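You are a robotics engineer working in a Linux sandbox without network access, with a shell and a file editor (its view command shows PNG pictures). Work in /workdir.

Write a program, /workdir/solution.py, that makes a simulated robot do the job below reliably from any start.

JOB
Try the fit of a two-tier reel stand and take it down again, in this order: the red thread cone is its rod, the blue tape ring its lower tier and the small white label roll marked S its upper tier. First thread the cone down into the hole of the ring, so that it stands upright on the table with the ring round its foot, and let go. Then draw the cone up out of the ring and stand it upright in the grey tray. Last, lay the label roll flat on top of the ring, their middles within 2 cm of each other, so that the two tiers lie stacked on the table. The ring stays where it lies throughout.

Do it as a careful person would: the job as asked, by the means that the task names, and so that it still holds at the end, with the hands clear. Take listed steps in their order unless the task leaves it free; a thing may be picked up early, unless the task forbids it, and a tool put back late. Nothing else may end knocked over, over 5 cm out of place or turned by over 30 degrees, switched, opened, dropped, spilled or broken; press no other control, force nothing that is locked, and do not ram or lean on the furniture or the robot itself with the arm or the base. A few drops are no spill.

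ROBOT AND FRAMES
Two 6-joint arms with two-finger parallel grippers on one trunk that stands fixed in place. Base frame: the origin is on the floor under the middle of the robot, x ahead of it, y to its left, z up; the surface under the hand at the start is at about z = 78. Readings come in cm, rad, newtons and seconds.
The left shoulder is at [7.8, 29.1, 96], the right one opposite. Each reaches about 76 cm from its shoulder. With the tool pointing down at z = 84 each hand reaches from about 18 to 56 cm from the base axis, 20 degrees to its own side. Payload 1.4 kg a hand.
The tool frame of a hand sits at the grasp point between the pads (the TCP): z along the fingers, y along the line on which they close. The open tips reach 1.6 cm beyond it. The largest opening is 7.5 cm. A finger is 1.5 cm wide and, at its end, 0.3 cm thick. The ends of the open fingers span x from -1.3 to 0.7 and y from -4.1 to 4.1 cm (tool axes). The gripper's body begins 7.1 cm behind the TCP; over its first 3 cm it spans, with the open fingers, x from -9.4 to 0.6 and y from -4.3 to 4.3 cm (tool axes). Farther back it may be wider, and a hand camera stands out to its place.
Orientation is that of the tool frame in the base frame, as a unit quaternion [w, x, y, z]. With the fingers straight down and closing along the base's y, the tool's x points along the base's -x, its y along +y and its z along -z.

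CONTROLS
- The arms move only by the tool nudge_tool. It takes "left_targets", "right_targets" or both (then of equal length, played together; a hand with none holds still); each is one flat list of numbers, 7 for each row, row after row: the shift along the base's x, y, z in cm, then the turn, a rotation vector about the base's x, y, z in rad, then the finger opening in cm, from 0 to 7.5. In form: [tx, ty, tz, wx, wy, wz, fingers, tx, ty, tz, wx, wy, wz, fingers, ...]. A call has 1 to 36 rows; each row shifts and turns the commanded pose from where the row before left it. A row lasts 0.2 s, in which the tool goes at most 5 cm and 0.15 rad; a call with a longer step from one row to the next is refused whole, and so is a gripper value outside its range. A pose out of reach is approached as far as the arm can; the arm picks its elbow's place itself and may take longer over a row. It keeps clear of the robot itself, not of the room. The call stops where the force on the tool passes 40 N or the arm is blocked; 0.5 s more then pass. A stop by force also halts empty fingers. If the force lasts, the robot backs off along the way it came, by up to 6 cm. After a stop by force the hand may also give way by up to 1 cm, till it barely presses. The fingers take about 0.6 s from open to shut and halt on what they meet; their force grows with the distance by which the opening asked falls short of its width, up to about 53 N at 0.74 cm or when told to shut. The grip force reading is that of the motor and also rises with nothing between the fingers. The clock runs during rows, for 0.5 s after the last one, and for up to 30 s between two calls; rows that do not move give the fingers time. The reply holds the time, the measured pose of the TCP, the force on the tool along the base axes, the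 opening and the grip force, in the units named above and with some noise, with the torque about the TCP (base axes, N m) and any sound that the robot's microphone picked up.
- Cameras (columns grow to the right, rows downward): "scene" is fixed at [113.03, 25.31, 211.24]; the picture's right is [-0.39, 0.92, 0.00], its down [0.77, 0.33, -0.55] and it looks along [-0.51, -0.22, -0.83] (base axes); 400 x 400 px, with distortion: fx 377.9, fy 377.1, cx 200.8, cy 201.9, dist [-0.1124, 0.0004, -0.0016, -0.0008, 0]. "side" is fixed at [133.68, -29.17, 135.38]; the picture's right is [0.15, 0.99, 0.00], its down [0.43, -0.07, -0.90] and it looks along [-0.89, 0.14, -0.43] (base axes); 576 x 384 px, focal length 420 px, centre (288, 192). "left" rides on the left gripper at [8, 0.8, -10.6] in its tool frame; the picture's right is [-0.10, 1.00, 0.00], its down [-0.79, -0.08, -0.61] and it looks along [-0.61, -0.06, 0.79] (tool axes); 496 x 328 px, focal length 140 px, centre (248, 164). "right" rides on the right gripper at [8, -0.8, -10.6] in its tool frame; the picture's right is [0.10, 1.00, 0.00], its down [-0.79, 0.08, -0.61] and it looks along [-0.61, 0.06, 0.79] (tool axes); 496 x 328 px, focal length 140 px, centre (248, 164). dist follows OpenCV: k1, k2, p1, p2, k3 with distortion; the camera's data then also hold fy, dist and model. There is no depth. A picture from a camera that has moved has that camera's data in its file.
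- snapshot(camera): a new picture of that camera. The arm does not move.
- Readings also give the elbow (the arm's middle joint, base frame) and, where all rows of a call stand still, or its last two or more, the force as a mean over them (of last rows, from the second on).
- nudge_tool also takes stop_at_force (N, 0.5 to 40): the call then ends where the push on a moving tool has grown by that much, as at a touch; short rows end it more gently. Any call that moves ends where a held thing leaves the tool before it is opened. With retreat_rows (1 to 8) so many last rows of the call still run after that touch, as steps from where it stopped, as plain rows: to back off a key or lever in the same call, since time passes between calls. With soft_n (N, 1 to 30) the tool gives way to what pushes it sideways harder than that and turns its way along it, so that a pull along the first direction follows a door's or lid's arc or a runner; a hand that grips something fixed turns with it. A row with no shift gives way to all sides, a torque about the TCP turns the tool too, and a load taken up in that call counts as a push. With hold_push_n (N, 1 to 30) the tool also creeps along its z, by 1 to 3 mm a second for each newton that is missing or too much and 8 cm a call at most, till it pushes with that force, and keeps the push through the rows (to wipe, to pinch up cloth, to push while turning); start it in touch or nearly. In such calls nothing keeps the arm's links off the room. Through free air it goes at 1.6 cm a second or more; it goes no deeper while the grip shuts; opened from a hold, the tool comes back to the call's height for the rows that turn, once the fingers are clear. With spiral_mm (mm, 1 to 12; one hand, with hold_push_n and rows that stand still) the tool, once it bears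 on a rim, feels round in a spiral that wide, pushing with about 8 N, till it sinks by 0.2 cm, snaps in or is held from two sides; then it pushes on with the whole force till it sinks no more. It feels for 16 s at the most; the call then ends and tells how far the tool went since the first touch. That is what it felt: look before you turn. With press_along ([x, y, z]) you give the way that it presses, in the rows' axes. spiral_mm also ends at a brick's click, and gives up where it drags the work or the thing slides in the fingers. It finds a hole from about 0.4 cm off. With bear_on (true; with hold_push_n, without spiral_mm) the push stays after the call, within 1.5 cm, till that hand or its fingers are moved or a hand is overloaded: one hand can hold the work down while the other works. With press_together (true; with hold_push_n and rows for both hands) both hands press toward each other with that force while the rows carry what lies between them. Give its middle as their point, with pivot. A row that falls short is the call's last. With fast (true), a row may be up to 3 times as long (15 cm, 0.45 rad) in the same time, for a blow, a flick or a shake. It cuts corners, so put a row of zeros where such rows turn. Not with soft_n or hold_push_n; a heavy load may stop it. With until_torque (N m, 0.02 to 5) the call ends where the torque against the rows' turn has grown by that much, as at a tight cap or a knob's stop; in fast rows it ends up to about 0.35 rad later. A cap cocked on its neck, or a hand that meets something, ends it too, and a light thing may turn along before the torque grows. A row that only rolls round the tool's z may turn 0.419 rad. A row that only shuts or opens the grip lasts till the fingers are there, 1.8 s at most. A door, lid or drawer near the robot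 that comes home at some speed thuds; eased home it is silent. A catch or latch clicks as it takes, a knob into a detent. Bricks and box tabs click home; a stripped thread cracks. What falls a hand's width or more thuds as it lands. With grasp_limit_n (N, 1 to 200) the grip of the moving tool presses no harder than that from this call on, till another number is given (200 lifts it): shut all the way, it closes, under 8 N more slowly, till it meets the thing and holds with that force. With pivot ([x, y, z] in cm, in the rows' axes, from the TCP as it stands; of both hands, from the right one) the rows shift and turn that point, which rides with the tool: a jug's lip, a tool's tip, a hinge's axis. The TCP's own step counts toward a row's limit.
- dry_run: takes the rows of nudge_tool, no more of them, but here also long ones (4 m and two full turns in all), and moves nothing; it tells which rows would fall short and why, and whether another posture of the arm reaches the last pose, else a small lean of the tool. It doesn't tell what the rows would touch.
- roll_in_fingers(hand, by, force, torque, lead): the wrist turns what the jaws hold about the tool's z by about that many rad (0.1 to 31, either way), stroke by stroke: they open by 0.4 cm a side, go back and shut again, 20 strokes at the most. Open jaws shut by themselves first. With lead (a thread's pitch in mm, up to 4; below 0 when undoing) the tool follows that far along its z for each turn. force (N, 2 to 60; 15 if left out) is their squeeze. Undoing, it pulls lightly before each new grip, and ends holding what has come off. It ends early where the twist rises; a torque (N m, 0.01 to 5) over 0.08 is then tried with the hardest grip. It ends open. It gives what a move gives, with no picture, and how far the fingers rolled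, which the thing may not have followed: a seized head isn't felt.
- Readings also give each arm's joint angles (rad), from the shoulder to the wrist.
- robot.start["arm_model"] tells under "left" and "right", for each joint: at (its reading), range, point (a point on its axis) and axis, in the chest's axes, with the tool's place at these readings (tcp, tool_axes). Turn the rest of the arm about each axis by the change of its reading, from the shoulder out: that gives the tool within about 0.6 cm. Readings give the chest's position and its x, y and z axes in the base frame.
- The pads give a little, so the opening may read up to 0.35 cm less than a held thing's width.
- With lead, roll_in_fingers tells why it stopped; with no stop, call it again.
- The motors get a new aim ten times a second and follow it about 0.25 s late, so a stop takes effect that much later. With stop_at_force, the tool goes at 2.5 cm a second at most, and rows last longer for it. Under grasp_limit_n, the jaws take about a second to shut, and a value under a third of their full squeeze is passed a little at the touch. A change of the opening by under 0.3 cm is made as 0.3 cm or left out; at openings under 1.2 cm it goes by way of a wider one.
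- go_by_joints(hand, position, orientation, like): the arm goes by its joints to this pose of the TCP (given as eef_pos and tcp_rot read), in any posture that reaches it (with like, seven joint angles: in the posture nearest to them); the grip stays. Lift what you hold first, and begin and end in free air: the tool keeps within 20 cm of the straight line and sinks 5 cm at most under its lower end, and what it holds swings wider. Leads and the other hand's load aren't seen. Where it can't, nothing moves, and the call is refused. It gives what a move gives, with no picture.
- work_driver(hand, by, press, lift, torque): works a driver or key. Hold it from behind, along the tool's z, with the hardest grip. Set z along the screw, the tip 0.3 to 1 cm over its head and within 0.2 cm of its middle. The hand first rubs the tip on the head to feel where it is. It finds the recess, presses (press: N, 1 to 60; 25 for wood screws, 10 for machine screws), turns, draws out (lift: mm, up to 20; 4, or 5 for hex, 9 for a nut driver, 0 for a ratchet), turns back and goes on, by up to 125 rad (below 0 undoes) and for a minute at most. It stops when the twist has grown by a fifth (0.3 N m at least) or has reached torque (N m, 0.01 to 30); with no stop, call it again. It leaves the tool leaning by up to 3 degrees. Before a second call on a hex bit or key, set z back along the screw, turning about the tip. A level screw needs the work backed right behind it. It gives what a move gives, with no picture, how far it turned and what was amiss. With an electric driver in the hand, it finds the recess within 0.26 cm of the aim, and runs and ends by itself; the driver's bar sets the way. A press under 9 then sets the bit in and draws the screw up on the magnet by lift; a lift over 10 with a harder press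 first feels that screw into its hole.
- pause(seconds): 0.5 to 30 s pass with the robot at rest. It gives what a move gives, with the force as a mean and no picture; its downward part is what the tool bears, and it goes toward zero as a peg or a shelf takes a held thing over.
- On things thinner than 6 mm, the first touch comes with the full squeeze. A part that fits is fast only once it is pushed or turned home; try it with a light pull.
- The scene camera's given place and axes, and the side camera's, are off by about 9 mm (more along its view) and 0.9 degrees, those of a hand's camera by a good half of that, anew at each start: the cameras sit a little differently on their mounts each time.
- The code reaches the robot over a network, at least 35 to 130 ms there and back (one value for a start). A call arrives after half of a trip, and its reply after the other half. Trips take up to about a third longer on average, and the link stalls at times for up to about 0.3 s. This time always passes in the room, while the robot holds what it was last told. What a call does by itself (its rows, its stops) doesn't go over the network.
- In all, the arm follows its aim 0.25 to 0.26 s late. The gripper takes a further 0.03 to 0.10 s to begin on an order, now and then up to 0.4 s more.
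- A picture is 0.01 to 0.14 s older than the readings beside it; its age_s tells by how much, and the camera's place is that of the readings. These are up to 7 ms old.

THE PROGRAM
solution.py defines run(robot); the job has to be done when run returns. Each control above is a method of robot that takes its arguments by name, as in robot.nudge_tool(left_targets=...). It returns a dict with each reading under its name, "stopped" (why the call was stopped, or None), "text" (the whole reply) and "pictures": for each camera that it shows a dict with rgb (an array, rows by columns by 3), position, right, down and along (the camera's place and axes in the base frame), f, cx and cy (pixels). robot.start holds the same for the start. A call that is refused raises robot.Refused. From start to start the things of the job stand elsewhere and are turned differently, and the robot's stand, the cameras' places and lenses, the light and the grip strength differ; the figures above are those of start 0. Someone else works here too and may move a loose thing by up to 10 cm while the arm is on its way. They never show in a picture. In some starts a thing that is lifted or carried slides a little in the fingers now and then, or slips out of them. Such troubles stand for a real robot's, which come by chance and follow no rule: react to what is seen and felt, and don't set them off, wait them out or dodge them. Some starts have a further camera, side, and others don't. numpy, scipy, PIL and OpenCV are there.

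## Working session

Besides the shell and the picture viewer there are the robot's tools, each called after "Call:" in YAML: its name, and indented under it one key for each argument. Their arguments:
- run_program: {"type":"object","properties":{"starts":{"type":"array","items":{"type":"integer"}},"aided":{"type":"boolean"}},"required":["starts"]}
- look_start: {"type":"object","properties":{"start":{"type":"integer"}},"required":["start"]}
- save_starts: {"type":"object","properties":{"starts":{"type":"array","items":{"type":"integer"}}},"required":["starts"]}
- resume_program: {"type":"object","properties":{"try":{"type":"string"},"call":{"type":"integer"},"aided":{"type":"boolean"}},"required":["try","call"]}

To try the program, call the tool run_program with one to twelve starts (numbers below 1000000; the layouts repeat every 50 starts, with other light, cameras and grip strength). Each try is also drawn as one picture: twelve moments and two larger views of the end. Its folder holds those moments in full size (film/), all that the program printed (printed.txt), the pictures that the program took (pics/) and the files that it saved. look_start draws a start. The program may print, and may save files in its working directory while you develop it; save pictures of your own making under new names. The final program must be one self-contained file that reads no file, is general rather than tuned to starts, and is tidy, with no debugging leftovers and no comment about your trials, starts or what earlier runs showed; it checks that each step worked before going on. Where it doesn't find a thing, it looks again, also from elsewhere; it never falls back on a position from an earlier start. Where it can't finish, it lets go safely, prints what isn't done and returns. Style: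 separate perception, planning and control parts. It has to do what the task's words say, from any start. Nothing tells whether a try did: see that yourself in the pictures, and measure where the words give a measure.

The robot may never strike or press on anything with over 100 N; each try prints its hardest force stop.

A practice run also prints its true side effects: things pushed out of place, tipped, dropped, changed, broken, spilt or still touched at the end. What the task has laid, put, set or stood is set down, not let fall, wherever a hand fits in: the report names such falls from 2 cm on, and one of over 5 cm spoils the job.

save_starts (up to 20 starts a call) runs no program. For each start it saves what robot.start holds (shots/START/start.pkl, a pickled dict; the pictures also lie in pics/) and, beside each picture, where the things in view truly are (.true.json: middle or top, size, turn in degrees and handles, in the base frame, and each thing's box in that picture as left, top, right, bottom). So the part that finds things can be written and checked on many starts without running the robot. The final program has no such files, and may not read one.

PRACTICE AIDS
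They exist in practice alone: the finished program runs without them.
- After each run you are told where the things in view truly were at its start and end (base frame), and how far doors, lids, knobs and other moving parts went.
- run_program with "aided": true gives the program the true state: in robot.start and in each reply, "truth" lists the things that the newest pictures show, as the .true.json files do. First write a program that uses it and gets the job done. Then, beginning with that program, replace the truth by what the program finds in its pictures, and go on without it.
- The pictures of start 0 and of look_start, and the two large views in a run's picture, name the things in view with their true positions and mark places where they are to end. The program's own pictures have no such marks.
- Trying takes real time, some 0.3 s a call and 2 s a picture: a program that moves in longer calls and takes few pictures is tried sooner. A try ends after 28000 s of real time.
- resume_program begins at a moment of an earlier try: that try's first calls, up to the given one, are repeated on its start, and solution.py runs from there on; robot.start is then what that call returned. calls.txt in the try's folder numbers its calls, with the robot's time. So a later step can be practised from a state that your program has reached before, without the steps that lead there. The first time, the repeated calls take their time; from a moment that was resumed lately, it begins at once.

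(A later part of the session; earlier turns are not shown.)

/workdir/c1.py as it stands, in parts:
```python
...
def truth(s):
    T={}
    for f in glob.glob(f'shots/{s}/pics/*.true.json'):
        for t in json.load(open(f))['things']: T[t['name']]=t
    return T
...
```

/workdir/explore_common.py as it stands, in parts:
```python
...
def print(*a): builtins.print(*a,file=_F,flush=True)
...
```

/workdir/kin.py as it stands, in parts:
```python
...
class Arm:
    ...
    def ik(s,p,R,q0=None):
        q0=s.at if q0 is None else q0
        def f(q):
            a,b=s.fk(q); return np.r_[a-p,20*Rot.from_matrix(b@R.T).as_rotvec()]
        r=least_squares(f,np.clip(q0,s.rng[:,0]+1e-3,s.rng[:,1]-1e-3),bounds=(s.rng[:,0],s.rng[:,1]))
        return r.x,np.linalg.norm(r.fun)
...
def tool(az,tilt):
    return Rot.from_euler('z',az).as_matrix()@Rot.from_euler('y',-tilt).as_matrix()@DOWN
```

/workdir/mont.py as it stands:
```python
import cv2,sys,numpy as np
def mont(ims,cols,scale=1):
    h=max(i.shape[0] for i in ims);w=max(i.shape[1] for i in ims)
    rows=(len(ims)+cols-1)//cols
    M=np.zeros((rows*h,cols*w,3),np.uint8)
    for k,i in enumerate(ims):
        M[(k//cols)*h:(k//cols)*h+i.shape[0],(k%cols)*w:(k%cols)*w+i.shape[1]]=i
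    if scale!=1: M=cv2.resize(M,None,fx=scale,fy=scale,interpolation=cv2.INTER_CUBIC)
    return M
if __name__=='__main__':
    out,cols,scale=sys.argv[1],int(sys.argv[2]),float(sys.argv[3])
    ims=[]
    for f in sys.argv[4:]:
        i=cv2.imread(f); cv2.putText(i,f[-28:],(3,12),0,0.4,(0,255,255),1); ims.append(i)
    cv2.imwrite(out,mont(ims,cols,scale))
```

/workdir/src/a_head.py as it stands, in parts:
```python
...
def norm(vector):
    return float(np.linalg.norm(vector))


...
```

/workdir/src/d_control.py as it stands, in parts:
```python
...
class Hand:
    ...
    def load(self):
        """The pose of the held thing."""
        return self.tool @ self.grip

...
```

```bash
cd /workdir && grep -v "  saw\|   level\|survey" runs/008_start0/out.txt | cut -c1-220
```

```text
 send [ 0.35 27.33  3.52] moved [-0.01 27.24  3.43] lead [0.36 0.09 0.09] F [-1.7, -1.6, -2.1] w 7.5 0.1   t 3.5
 send [ 17.04 -17.32   4.49] moved [ 16.98 -17.15   4.9 ] lead [ 0.06 -0.17 -0.41] F [0.0, 0.3, 2.6] w 7.5 0.1   t 7.0
mount [0.2  0.63 0.24] [-0.36  0.12  0.24] 0.96
 send [-12.35  -4.81  -6.  ] moved [-12.3   -4.79  -6.47] lead [ 0.01 -0.19  0.06] F [-4.0, 1.4, -3.1] w 7.5 0.1   t 9.6
LOOK 5 right tcp [ 35.58 -34.73  97.57] err [-1.4  2.   0.8] -0.39 roll [ 48.72 -39.47  78.  ] T[48.6, -39.3] z78.0 t0
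 send [0. 0. 0.] moved [-0.    0.07  0.  ] lead [ 0.01 -0.26  0.06] F [-3.4, 0.8, -2.4] w 5.2 0.2   t 11.1
 send [13.29 -1.82 -8.1 ] moved [13.35 -1.89 -7.81] lead [-0.05 -0.19 -0.24] F [-5.3, 0.0, -0.1] w 5.2 0.1   t 13.9
LOOK 8 right tcp [ 48.91 -36.54  89.9 ] err [-1.2  2.4  1. ] -0.23 roll [ 48.71 -39.34  78.  ] T[48.6, -39.3] z78.0 t0
CORNER ahead -0.43 left 0.08 depth -4.36
 send [-0.06 -0.06 -1.87] moved [ 0.13 -0.12 -1.41] lead [-0.23 -0.14 -0.7 ] F [-1.1, 0.2, 1.9] w 5.2 0.0   t 15.7
LOOK 10 right tcp [ 49.02 -36.66  88.5 ] err [-1.2  2.4  1. ] -0.24 roll [ 48.7  -39.37  78.  ] T[48.6, -39.3] z78.0 t0
CORNER ahead -0.33 left 0.01 depth -2.98
 send [-0.16  0.03 -1.47] moved [-0.11  0.07 -1.58] lead [-0.29 -0.18 -0.6 ] F [0.5, -1.1, 1.5] w 5.2 0.1   t 17.1
LOOK 12 right tcp [ 48.88 -36.7   86.94] err [-1.1  2.5  1. ] -0.24 roll [ 48.64 -39.43  78.  ] T[48.6, -39.3] z78.0 t0
CORNER ahead -0.42 left 0.01 depth -1.42
 send [-0.08  0.   -0.62] moved [-0.08  0.08 -0.68] lead [-0.29 -0.26 -0.53] F [1.1, -1.1, 1.0] w 5.2 0.0   t 18.2
LOOK 14 right tcp [ 48.8  -36.63  86.27] err [-1.1  2.5  1. ] -0.24 roll [ 48.68 -39.38  78.  ] T[48.6, -39.3] z78.0 t0
CORNER ahead -0.54 left 0.01 depth -0.75
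 send [ 0.03 -0.02 -0.44] moved [ 0.11  0.04 -0.38] lead [-0.36 -0.32 -0.6 ] F [-0.6, -0.2, 1.2] w 5.2 0.1   t 19.0
LOOK 16 right tcp [ 48.9  -36.62  85.89] err [-1.1  2.6  1. ] -0.24 roll [ 48.67 -39.36  78.  ] T[48.6, -39.3] z78.0 t0
CORNER ahead -0.43 left 0.02 depth -0.37
 send [-0.08 -0.01 -0.57] moved [-0.1   0.02 -0.55] lead [-0.33 -0.35 -0.61] F [1.6, -0.2, 1.8] w 5.2 0.0   t 19.9
LOOK 18 right tcp [ 48.8  -36.59  85.33] err [-1.1  2.6  1. ] -0.24 roll [ 48.69 -39.35  78.  ] T[48.6, -39.3] z78.0 t0
CORNER ahead -0.55 left 0.02 depth 0.19
 send [ 0.04 -0.03 -0.41] moved [ 0.03 -0.   -0.42] lead [-0.32 -0.38 -0.6 ] F [3.9, -0.1, 0.3] w 5.2 0.1   t 20.7
LOOK 20 right tcp [ 48.84 -36.6   84.91] err [-1.1  2.7  1. ] -0.24 roll [ 48.68 -39.36  78.  ] T[48.6, -39.3] z78.0 t0
CORNER ahead -0.51 left 0.03 depth 0.61
 send [-0.01 -0.03 -0.38] moved [ 0.01 -0.08 -0.35] lead [-0.34 -0.33 -0.63] F [-0.2, 0.2, 2.0] w 5.2 0.1   t 21.5
LOOK 22 right tcp [ 48.83 -36.72  84.57] err [-1.1  2.7  1. ] -0.24 roll [ 48.65 -39.46  78.  ] T[48.6, -39.3] z78.0 t0
CORNER ahead -0.49 left 0.02 depth 0.96
 send [-0.03 -0.01 -0.44] moved [-0.   -0.03 -0.6 ] lead [-0.37 -0.31 -0.47] F [0.6, 0.4, 1.6] w 5.2 0.1   t 22.3
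LOOK 24 right tcp [ 48.82 -36.76  83.98] err [-1.1  2.8  1. ] -0.26 roll [ 48.65 -39.52  78.  ] T[48.6, -39.3] z78.0 t0
CORNER ahead -0.50 left 0.03 depth 1.55
 send [-0.   -0.02 -0.15] moved [ 0.04  0.07 -0.17] lead [-0.41 -0.4  -0.46] F [-6.1, 1.5, 1.7] w 5.2 0.0   t 23.3
LOOK 26 right tcp [ 48.85 -36.75  83.82] err [-1.1  2.8  1. ] -0.25 roll [ 48.64 -39.49  78.  ] T[48.6, -39.3] z78.0 t0
CORNER ahead -0.45 left 0.02 depth 1.71
 send [0. 0. 0.] moved [-0.04 -0.18 -0.  ] lead [-0.38 -0.22 -0.46] F [-2.2, 0.9, 1.7] w 3.97 43.0   t 29.3
LOOK 28 right tcp [ 48.79 -36.93  83.8 ] err [-1.1  2.8  1. ] -0.26 roll [ 48.64 -39.41  78.  ] T[48.6, -39.3] z78.0 t0
CORNER ahead -0.46 left 0.36 depth 1.72
 send [0.  0.  1.5] moved [-0.72  0.19  0.23] lead [ 0.34 -0.41  0.81] F [0.1, -0.1, -3.2] w 3.97 42.1   t 30.7
LOOK 30 right tcp [ 48.08 -36.74  84.05] err [-1.1  2.8  1. ] -0.26 roll* [ 47.79 -39.18  78.21] ax[ 1.7 -0.5] T[47.8, -39.0] z77.9 t2
 send [0.  0.  1.5] moved [-0.25  0.07  0.72] lead [ 0.59 -0.48  1.5 ] F [0.5, -0.2, -4.9] w 3.97 42.4   t 32.1
LOOK 32 right tcp [ 47.84 -36.64  84.77] err [-1.1  2.8  1. ] -0.26 roll* [ 47.43 -39.07  78.94] ax[ 3.  -0.6] T[47.4, -39.0] z78.5 t4
 send [0.  0.  1.5] moved [-0.   -0.01  1.43] lead [ 0.59 -0.47  1.5 ] F [0.8, -0.5, -5.2] w 3.97 42.0   t 33.5
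LOOK 34 right tcp [ 47.83 -36.65  86.2 ] err [-1.1  2.8  1. ] -0.26 roll* [ 47.38 -39.07  80.37] ax[ 3.2 -0.6] T[47.4, -39.0] z79.9 t4
 send [0.  0.  1.5] moved [ 0.02 -0.02  1.47] lead [ 0.58 -0.44  1.5 ] F [-0.2, 0.7, -4.7] w 3.97 41.7   t 35.0
LOOK 36 right tcp [ 47.84 -36.65  87.67] err [-1.1  2.8  1. ] -0.26 roll* [ 47.39 -39.07  81.84] ax[ 3.2 -0.7] T[47.4, -39.0] z81.4 t4
LOOK 38 right tcp [ 47.87 -36.65  87.73] err [-1.1  2.8  1. ] -0.26 roll* [ 47.43 -39.07  81.9 ] ax[ 3.1 -0.7] T[47.5, -39.0] z81.4 t4
 send [ 0.   0.  -1.5] moved [ 0.4  -0.09 -0.32] lead [ 0.17 -0.36  0.32] F [1.7, 0.2, -0.3] w 3.97 41.7   t 42.0
LOOK 40 right tcp [ 48.27 -36.77  87.42] err [-1.1  2.8  1. ] -0.26 roll* [ 47.95 -39.2   81.59] ax[ 1.9 -0.5] T[47.9, -39.1] z81.3 t2
 send [ 0.   0.  -1.5] moved [ 0.08  0.02 -1.12] lead [ 0.1  -0.38 -0.06] F [-0.1, -0.8, 0.1] w 3.97 41.9   t 43.4
LOOK 42 right tcp [ 48.35 -36.75  86.31] err [-1.1  2.8  1. ] -0.26 roll* [ 48.07 -39.18  80.49] ax[ 1.5 -0.5] T[48.1, -39.1] z80.3 t2
 send [ 0.   0.  -1.5] moved [ 0.01  0.06 -1.5 ] lead [ 0.09 -0.44 -0.06] F [-0.2, -0.6, 0.2] w 3.97 41.5   t 44.8
LOOK 44 right tcp [ 48.36 -36.68  84.79] err [-1.1  2.8  1. ] -0.26 roll* [ 48.08 -39.11  78.97] ax[ 1.5 -0.5] T[48.0, -39.1] z78.8 t2
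 send [ 0.   0.  -1.5] moved [-0.08 -0.07 -0.87] lead [ 0.16 -0.37 -0.69] F [1.7, -0.7, 4.9] w 3.97 41.9   t 46.2
LOOK 46 right tcp [ 48.29 -36.75  83.9 ] err [-1.1  2.8  1. ] -0.26 roll* [ 48.06 -39.19  78.07] ax[ 1.2 -0.5] T[48.0, -39.1] z77.9 t2
 send [0. 0. 0.] moved [ 0.02  0.07 -0.01] lead [ 0.15 -0.44 -0.68] F [1.5, -0.4, 3.9] w 5.15 0.2   t 47.6
 send [0. 0. 4.] moved [0.06 0.02 2.57] lead [ 0.09 -0.46  0.75] F [0.1, 1.2, -2.7] w 5.15 0.0   t 50.1
```

```bash
cd /workdir && cat c1.py | head -30; python3 - <<'E'
import json,numpy as np,pickle
for s in range(30):
    t={x['name']:x for x in json.load(open(f'shots/{s}/pics/000_scene.true.json'))}
    st=pickle.load(open(f'shots/{s}/start.pkl','rb'))
    bl=(np.array(st['arm_model']['left']['point'][0])+st['chest position'])[:2]; br=(np.array(st['arm_model']['right']['point'][0])+st['chest position'])[:2]
    c,r,o,y=[np.array(t[n]['centre'][:2]) for n in('thread cone','masking tape','label roll','sorting tray')]
    d=lambda a,b:"%4.0f"%np.linalg.norm(a-b)
    print(s,'L cone',d(c,bl),'ring',d(r,bl),'tray',d(y,bl),'roll',d(o,bl),' R roll',d(o,br),'ring',d(r,br),'cone',d(c,br),' c-r',d(c,r),'c-o',d(c,o),'o-r',d(o,r),'r-y',d(r,y),'c-y',d(c,y),c,r,o,y,'side' in st['pictures'])
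E
```

```text
import pickle,json,glob,numpy as np,cv2
from mont import mont
def truth(s):
    T={}
    for f in glob.glob(f'shots/{s}/pics/*.true.json'):
        for t in json.load(open(f))['things']: T[t['name']]=t
    return T
def project(p,P):
    R=np.stack([p['right'],p['down'],p['along']],1); Q=(np.atleast_2d(P)-p['position'])@R; u=Q[:,:2]/Q[:,2:]
    if 'dist' in p: u=u*(1+p['dist'][0]*(u**2).sum(1))[:,None]
    return u*p['f']+[p['cx'],p['cy']]
if __name__=='__main__':
  ims=[]
  for s in range(30):
    d=pickle.load(open(f'shots/{s}/start.pkl','rb'));T=truth(s)
    for c in('scene','left'):
        p=d['pictures'][c]; im=cv2.GaussianBlur(p['rgb'].astype(np.float32),(0,0),1.2)+2
        def col(P):
            u=project(p,P).round().astype(int); ok=(u>=0).all(1)&(u[:,0]<im.shape[1])&(u[:,1]<im.shape[0]); u=u[ok]
            return np.median(im[u[:,1],u[:,0]],0) if len(u) else np.full(3,np.nan)
        g=np.stack(np.meshgrid(np.linspace(-1,1,9),np.linspace(-1,1,9),[0]),-1).reshape(-1,3)
        leaf=np.array(T['olive table leaf']['top']); tb=col(leaf+g*[8,40,0]); tr=col(np.array(T['label tray']['top'])+g*4+[0,0,2]); wh=col(leaf+[28,45,0]+g*5); ro=col(np.array(T['label roll']['centre'])+[0,0,2.9]+g*2.5)
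        f=lambda c:np.log(c/tb)
        h=lambda c:'%.2f %.2f %.2f'%(f(c)[0]-f(c)[1],f(c)[2]-f(c)[1],f(c)[1])
        if s<14: print(s,c,tb.round(),'tray',h(tr),'| white',h(wh),'| roll',h(ro))
        if s<10:
            L=np.log(im/tb); a=L[...,0]-L[...,1]; b=L[...,2]-L[...,1]
            ims.append(np.clip(np.stack([128+b*200,L[...,1]*60+100,128+a*700],-1),0,255).astype(np.uint8))
  cv2.imwrite('v/a.png',mont(ims[:12],4,0.8))Traceback (most recent call last):
  File "<stdin>", line 3, in <module>
TypeError: string indices must be integers, not 'str'
```

```bash
cd /workdir && python3 - <<'E'
import json,numpy as np,pickle
from c1 import truth
for s in range(30):
    t=truth(s)
    st=pickle.load(open(f'shots/{s}/start.pkl','rb'))
    bl=(np.array(st['arm_model']['left']['point'][0])+st['chest position'])[:2]; br=(np.array(st['arm_model']['right']['point'][0])+st['chest position'])[:2]
    c,r,o,y=[np.array(t[n]['centre'][:2]) for n in('thread cone','masking tape','label roll','sorting tray')]
    d=lambda a,b:"%3.0f"%np.linalg.norm(a-b)
    print("%2d"%s,'L cone',d(c,bl),'ring',d(r,bl),'tray',d(y,bl),'roll',d(o,bl),' R roll',d(o,br),'ring',d(r,br),'cone',d(c,br),' c-r',d(c,r),'c-o',d(c,o),'o-r',d(o,r),'r-y',d(r,y),'c-y',d(c,y),c.round(),r.round(),o.round(),y.round(),int('side' in st['pictures']))
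print(st['arm_model']['left'])
E
cat kin.py | head -60
```

```text
 0 L cone  33 ring  44 tray  46 roll  81  R roll  44 ring  47 cone  58  c-r  17 c-o  60 o-r  43 r-y  35 c-y  22 [37. 19.] [40.  3.] [ 49. -39.] [52. 36.] 1
import numpy as np, pickle
from scipy.spatial.transform import Rotation as Rot
from scipy.optimize import least_squares
class Arm:
    def __init__(s,start,hand):
        m=start['arm_model'][hand]; k=[i for i,a in enumerate(m['axis']) if np.linalg.norm(a)>0.5]
        s.k=k
        C=np.array(start['chest axes']).T; c=np.array(start['chest position'])
        s.at=np.array(m['at'])[k]; s.rng=np.array(m['range'])[k]
        s.pt=np.array(m['point'])[k]@C.T+c; s.ax=np.array(m['axis'])[k]@C.T; s.ax/=np.linalg.norm(s.ax,axis=1)[:,None]
        s.p0=C@np.array(m['tcp'])+c; s.R0=Rot.from_matrix(C@np.array(m['tool_axes']).T).as_matrix()
    def fk(s,q,full=False):
        R=np.eye(3);t=np.zeros(3);P=[];A=[]
        for i in range(6):
            P.append(R@s.pt[i]+t);A.append(R@s.ax[i])
            r=Rot.from_rotvec(s.ax[i]*(q[i]-s.at[i])).as_matrix()
            t=R@(s.pt[i]-r@s.pt[i])+t; R=R@r
        if full: return R@s.p0+t,R@s.R0,np.array(P),np.array(A)
        return R@s.p0+t,R@s.R0
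    def ik(s,p,R,q0=None):
        q0=s.at if q0 is None else q0
        def f(q):
            a,b=s.fk(q); return np.r_[a-p,20*Rot.from_matrix(b@R.T).as_rotvec()]
        r=least_squares(f,np.clip(q0,s.rng[:,0]+1e-3,s.rng[:,1]-1e-3),bounds=(s.rng[:,0],s.rng[:,1]))
        return r.x,np.linalg.norm(r.fun)
DOWN=np.diag([-1.,1,-1])
def tool(az,tilt):
    return Rot.from_euler('z',az).as_matrix()@Rot.from_euler('y',-tilt).as_matrix()@DOWNTraceback (most recent call last):
  File "<stdin>", line 7, in <module>
KeyError: 'sorting tray'
```

```bash
cd /workdir && python3 - <<'E'
import json,numpy as np,pickle
from c1 import truth
for s in range(30):
    t=truth(s)
    st=pickle.load(open(f'shots/{s}/start.pkl','rb'))
    bl=(np.array(st['arm_model']['left']['point'][0])+st['chest position'])[:2]; br=(np.array(st['arm_model']['right']['point'][0])+st['chest position'])[:2]
    c,r,o,y=[np.array(t[n].get('centre',t[n].get('top'))[:2]) for n in('thread cone','masking tape','label roll','label tray')]
    d=lambda a,b:"%3.0f"%np.linalg.norm(a-b)
    print("%2d"%s,'L cone',d(c,bl),'ring',d(r,bl),'tray',d(y,bl),'roll',d(o,bl),' R roll',d(o,br),'ring',d(r,br),'cone',d(c,br),' c-r',d(c,r),'c-o',d(c,o),'o-r',d(o,r),'r-y',d(r,y),'c-y',d(c,y),c.round(),r.round(),o.round(),y.round(),int('side' in st['pictures']))
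print(np.round(st['arm_model']['left']['range'],2).tolist())
E
```

```text
 0 L cone  33 ring  44 tray  46 roll  81  R roll  44 ring  47 cone  58  c-r  17 c-o  60 o-r  43 r-y  35 c-y  22 [37. 19.] [40.  3.] [ 49. -39.] [52. 36.] 1
 1 L cone  39 ring  61 tray  55 roll  68  R roll  47 ring  59 cone  61  c-r  25 c-o  39 o-r  19 r-y  39 c-y  26 [43. 18.] [58. -2.] [ 52. -19.] [61. 37.] 1
 2 L cone  45 ring  50 tray  49 roll  57  R roll  41 ring  55 cone  64  c-r  13 c-o  31 o-r  18 r-y  32 c-y  19 [49. 17.] [49.  4.] [ 43. -13.] [55. 36.] 1
 3 L cone  37 ring  51 tray  43 roll  68  R roll  45 ring  48 cone  55  c-r  17 c-o  37 o-r  19 r-y  35 c-y  21 [39. 14.] [46. -3.] [ 50. -21.] [49. 32.] 1
 4 L cone  51 ring  59 tray  53 roll  79  R roll  53 ring  55 cone  63  c-r  15 c-o  40 o-r  25 r-y  35 c-y  20 [53. 11.] [54. -4.] [ 59. -28.] [59. 31.] 1
 5 L cone  46 ring  60 tray  52 roll  69  R roll  48 ring  66 cone  55  c-r  15 c-o  29 o-r  28 r-y  20 c-y  22 [46.  8.] [61.  6.] [ 53. -20.] [58. 26.] 1
 6 L cone  39 ring  62 tray  49 roll  63  R roll  33 ring  55 cone  50  c-r  23 c-o  32 o-r  24 r-y  21 c-y  15 [38.  8.] [56. -7.] [ 38. -24.] [52. 13.] 1
 7 L cone  51 ring  66 tray  43 roll  71  R roll  39 ring  59 cone  49  c-r  15 c-o  27 o-r  27 r-y  31 c-y  23 [46. -2.] [60. -7.] [ 45. -29.] [48. 21.] 1
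 8 L cone  52 ring  63 tray  49 roll  64  R roll  32 ring  56 cone  59  c-r  14 c-o  35 o-r  26 r-y  34 c-y  21 [53.  6.] [57. -8.] [ 38. -26.] [54. 27.] 1
 9 L cone  39 ring  65 tray  50 roll  77  R roll  42 ring  53 cone  46  c-r  25 c-o  41 o-r  24 r-y  45 c-y  35 [36.  5.] [ 56. -11.] [ 48. -34.] [56. 33.] 1
10 L cone  47 ring  54 tray  49 roll  76  R roll  52 ring  57 cone  46  c-r  12 c-o  29 o-r  28 r-y  29 c-y  35 [42. -1.] [53.  3.] [ 58. -25.] [55. 32.] 1
11 L cone  39 ring  57 tray  47 roll  65  R roll  39 ring  53 cone  45  c-r  19 c-o  29 o-r  21 r-y  27 c-y  25 [36.  5.] [52. -4.] [ 44. -23.] [52. 24.] 1
12 L cone  37 ring  50 tray  39 roll  78  R roll  39 ring  45 cone  53  c-r  16 c-o  50 o-r  34 r-y  34 c-y  20 [39. 12.] [43. -3.] [ 44. -38.] [45. 31.] 1
13 L cone  43 ring  62 tray  56 roll  79  R roll  43 ring  60 cone  58  c-r  20 c-o  49 o-r  36 r-y  33 c-y  25 [45. 12.] [59. -2.] [ 48. -37.] [62. 30.] 1
14 L cone  33 ring  53 tray  46 roll  70  R roll  39 ring  45 cone  55  c-r  24 c-o  46 o-r  22 r-y  24 c-y  14 [36. 16.] [44. -6.] [ 44. -29.] [50. 17.] 1
15 L cone  47 ring  59 tray  49 roll  67  R roll  49 ring  58 cone  44  c-r  16 c-o  20 o-r  17 r-y  29 c-y  34 [40. -2.] [56. -0.] [ 53. -17.] [55. 28.] 1
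16 L cone  37 ring  49 tray  49 roll  75  R roll  44 ring  44 cone  56  c-r  19 c-o  46 o-r  28 r-y  41 c-y  25 [40. 15.] [42. -4.] [ 50. -30.] [55. 35.] 1
17 L cone  41 ring  54 tray  54 roll  67  R roll  43 ring  58 cone  47  c-r  16 c-o  28 o-r  25 r-y  35 c-y  40 [38.  4.] [53.  3.] [ 49. -22.] [59. 37.] 1
18 L cone  40 ring  47 tray  53 roll  66  R roll  51 ring  60 cone  46  c-r  14 c-o  26 o-r  27 r-y  29 c-y  41 [37.  4.] [49. 12.] [ 55. -15.] [59. 39.] 1
19 L cone  42 ring  52 tray  57 roll  83  R roll  50 ring  51 cone  65  c-r  21 c-o  58 o-r  37 r-y  33 c-y  17 [47. 20.] [48. -1.] [ 56. -37.] [63. 29.] 1
20 L cone  33 ring  59 tray  46 roll  81  R roll  42 ring  39 cone  50  c-r  30 c-o  53 o-r  23 r-y  34 c-y  17 [33. 12.] [ 42. -16.] [ 47. -39.] [50. 17.] 1
21 L cone  31 ring  37 tray  44 roll  55  R roll  45 ring  45 cone  58  c-r  14 c-o  30 o-r  18 r-y  27 c-y  16 [36. 20.] [34.  5.] [46. -8.] [50. 27.] 1
22 L cone  46 ring  60 tray  46 roll  63  R roll  42 ring  58 cone  47  c-r  15 c-o  20 o-r  21 r-y  29 c-y  28 [42.  1.] [57. -1.] [ 46. -19.] [51. 27.] 1
23 L cone  44 ring  46 tray  39 roll  63  R roll  43 ring  47 cone  59  c-r  14 c-o  31 o-r  19 r-y  34 c-y  21 [47. 13.] [42.  0.] [ 47. -18.] [45. 34.] 1
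24 L cone  40 ring  55 tray  43 roll  68  R roll  47 ring  55 cone  49  c-r  15 c-o  30 o-r  20 r-y  25 c-y  20 [38.  7.] [52. -0.] [ 52. -20.] [48. 25.] 1
25 L cone  36 ring  58 tray  51 roll  62  R roll  50 ring  60 cone  52  c-r  22 c-o  28 o-r  14 r-y  29 c-y  28 [37. 12.] [57.  2.] [ 52. -12.] [57. 31.] 1
26 L cone  41 ring  56 tray  34 roll  77  R roll  45 ring  42 cone  43  c-r  16 c-o  38 o-r  22 r-y  42 c-y  29 [35.  2.] [ 44. -12.] [ 51. -33.] [40. 30.] 1
27 L cone  42 ring  53 tray  38 roll  75  R roll  45 ring  38 cone  46  c-r  15 c-o  35 o-r  21 r-y  32 c-y  18 [38.  3.] [ 39. -12.] [ 51. -29.] [42. 20.] 1
28 L cone  46 ring  60 tray  44 roll  73  R roll  35 ring  42 cone  42  c-r  14 c-o  31 o-r  19 r-y  40 c-y  30 [38. -3.] [ 46. -15.] [ 40. -34.] [49. 25.] 1
29 L cone  53 ring  54 tray  51 roll  65  R roll  37 ring  52 cone  70  c-r  20 c-o  43 o-r  24 r-y  41 c-y  23 [58. 17.] [50. -1.] [ 42. -24.] [56. 40.] 1
[[-2.58, 3.02], [-1.54, 2.06], [0.0, 0.0], [0.03, 3.05], [-1.54, 1.54], [0.03, 3.11], [-2.06, 2.06]]
```

```bash
cd /workdir && python3 - <<'E'
from kin import *
st=pickle.load(open('shots/0/start.pkl','rb')); a=Arm(st,'left')
b=a.pt[0]; print(a.pt.round(1), a.rng.round(2))
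for z in (85.5,91,98):
  for tilt in (10,20,28,35,42,50,56):
    ok=[]; s=''
    q=None
    for r in np.arange(16,76,1.0):
        az=-0.5
        q,e=a.ik(np.array([b[0]+r*np.cos(az),b[1]+r*np.sin(az),z]),tool(az,np.radians(tilt)),None)
        if e<0.05: ok.append(r)
        if r in (28,33) and z<90: s+=f' q{r}={q.round(2)}'
    print(z,tilt,ok[0],ok[-1],s)
E
```

```text
[[  6.   30.   91.9]
 [  7.8  29.1  96. ]
 [ 11.3  27.2 122.1]
 [ 33.7  15.7 123.5]
 [ 37.3  13.9 116.1]
 [ 33.7  15.7 112.6]] [[-2.58  3.02]
 [-1.54  2.06]
 [ 0.03  3.05]
 [-1.54  1.54]
 [ 0.03  3.11]
 [-2.06  2.06]]
85.5 10 16.0 51.0  q28.0=[ 0.5   0.15  2.16  0.65  1.57 -0.  ] q33.0=[ 0.5   0.33  1.94  0.7   1.57 -0.  ]
85.5 20 16.0 55.0  q28.0=[ 0.5   0.01  2.34  0.45  1.57 -0.  ] q33.0=[ 0.5   0.19  2.13  0.47  1.57 -0.  ]
85.5 28 16.0 59.0  q28.0=[ 0.5  -0.1   2.48  0.28  1.57 -0.  ] q33.0=[ 0.5   0.09  2.29  0.28  1.57 -0.  ]
85.5 35 16.0 62.0  q28.0=[ 0.5  -0.19  2.6   0.12  1.57 -0.  ] q33.0=[ 0.5   0.01  2.42  0.1   1.57 -0.  ]
85.5 42 16.0 65.0  q28.0=[ 0.5  -0.27  2.72 -0.05  1.57 -0.  ] q33.0=[ 0.5  -0.05  2.55 -0.09  1.57 -0.  ]
85.5 50 16.0 68.0  q28.0=[ 0.5  -0.33  2.86 -0.26  1.57 -0.  ] q33.0=[ 0.5  -0.09  2.69 -0.34  1.57 -0.  ]
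85.5 56 25.0 70.0  q28.0=[ 0.5  -0.34  2.96 -0.46  1.57 -0.  ] q33.0=[ 0.5  -0.08  2.79 -0.54  1.57 -0.  ]
91 10 16.0 49.0 
91 20 16.0 54.0 
91 28 16.0 57.0 
91 35 16.0 60.0 
91 42 16.0 64.0 
91 50 16.0 67.0 
91 56 16.0 69.0 
98 10 16.0 45.0 
98 20 16.0 50.0 
98 28 16.0 54.0 
98 35 16.0 57.0 
98 42 16.0 61.0 
98 50 16.0 64.0 
98 56 16.0 67.0 
```

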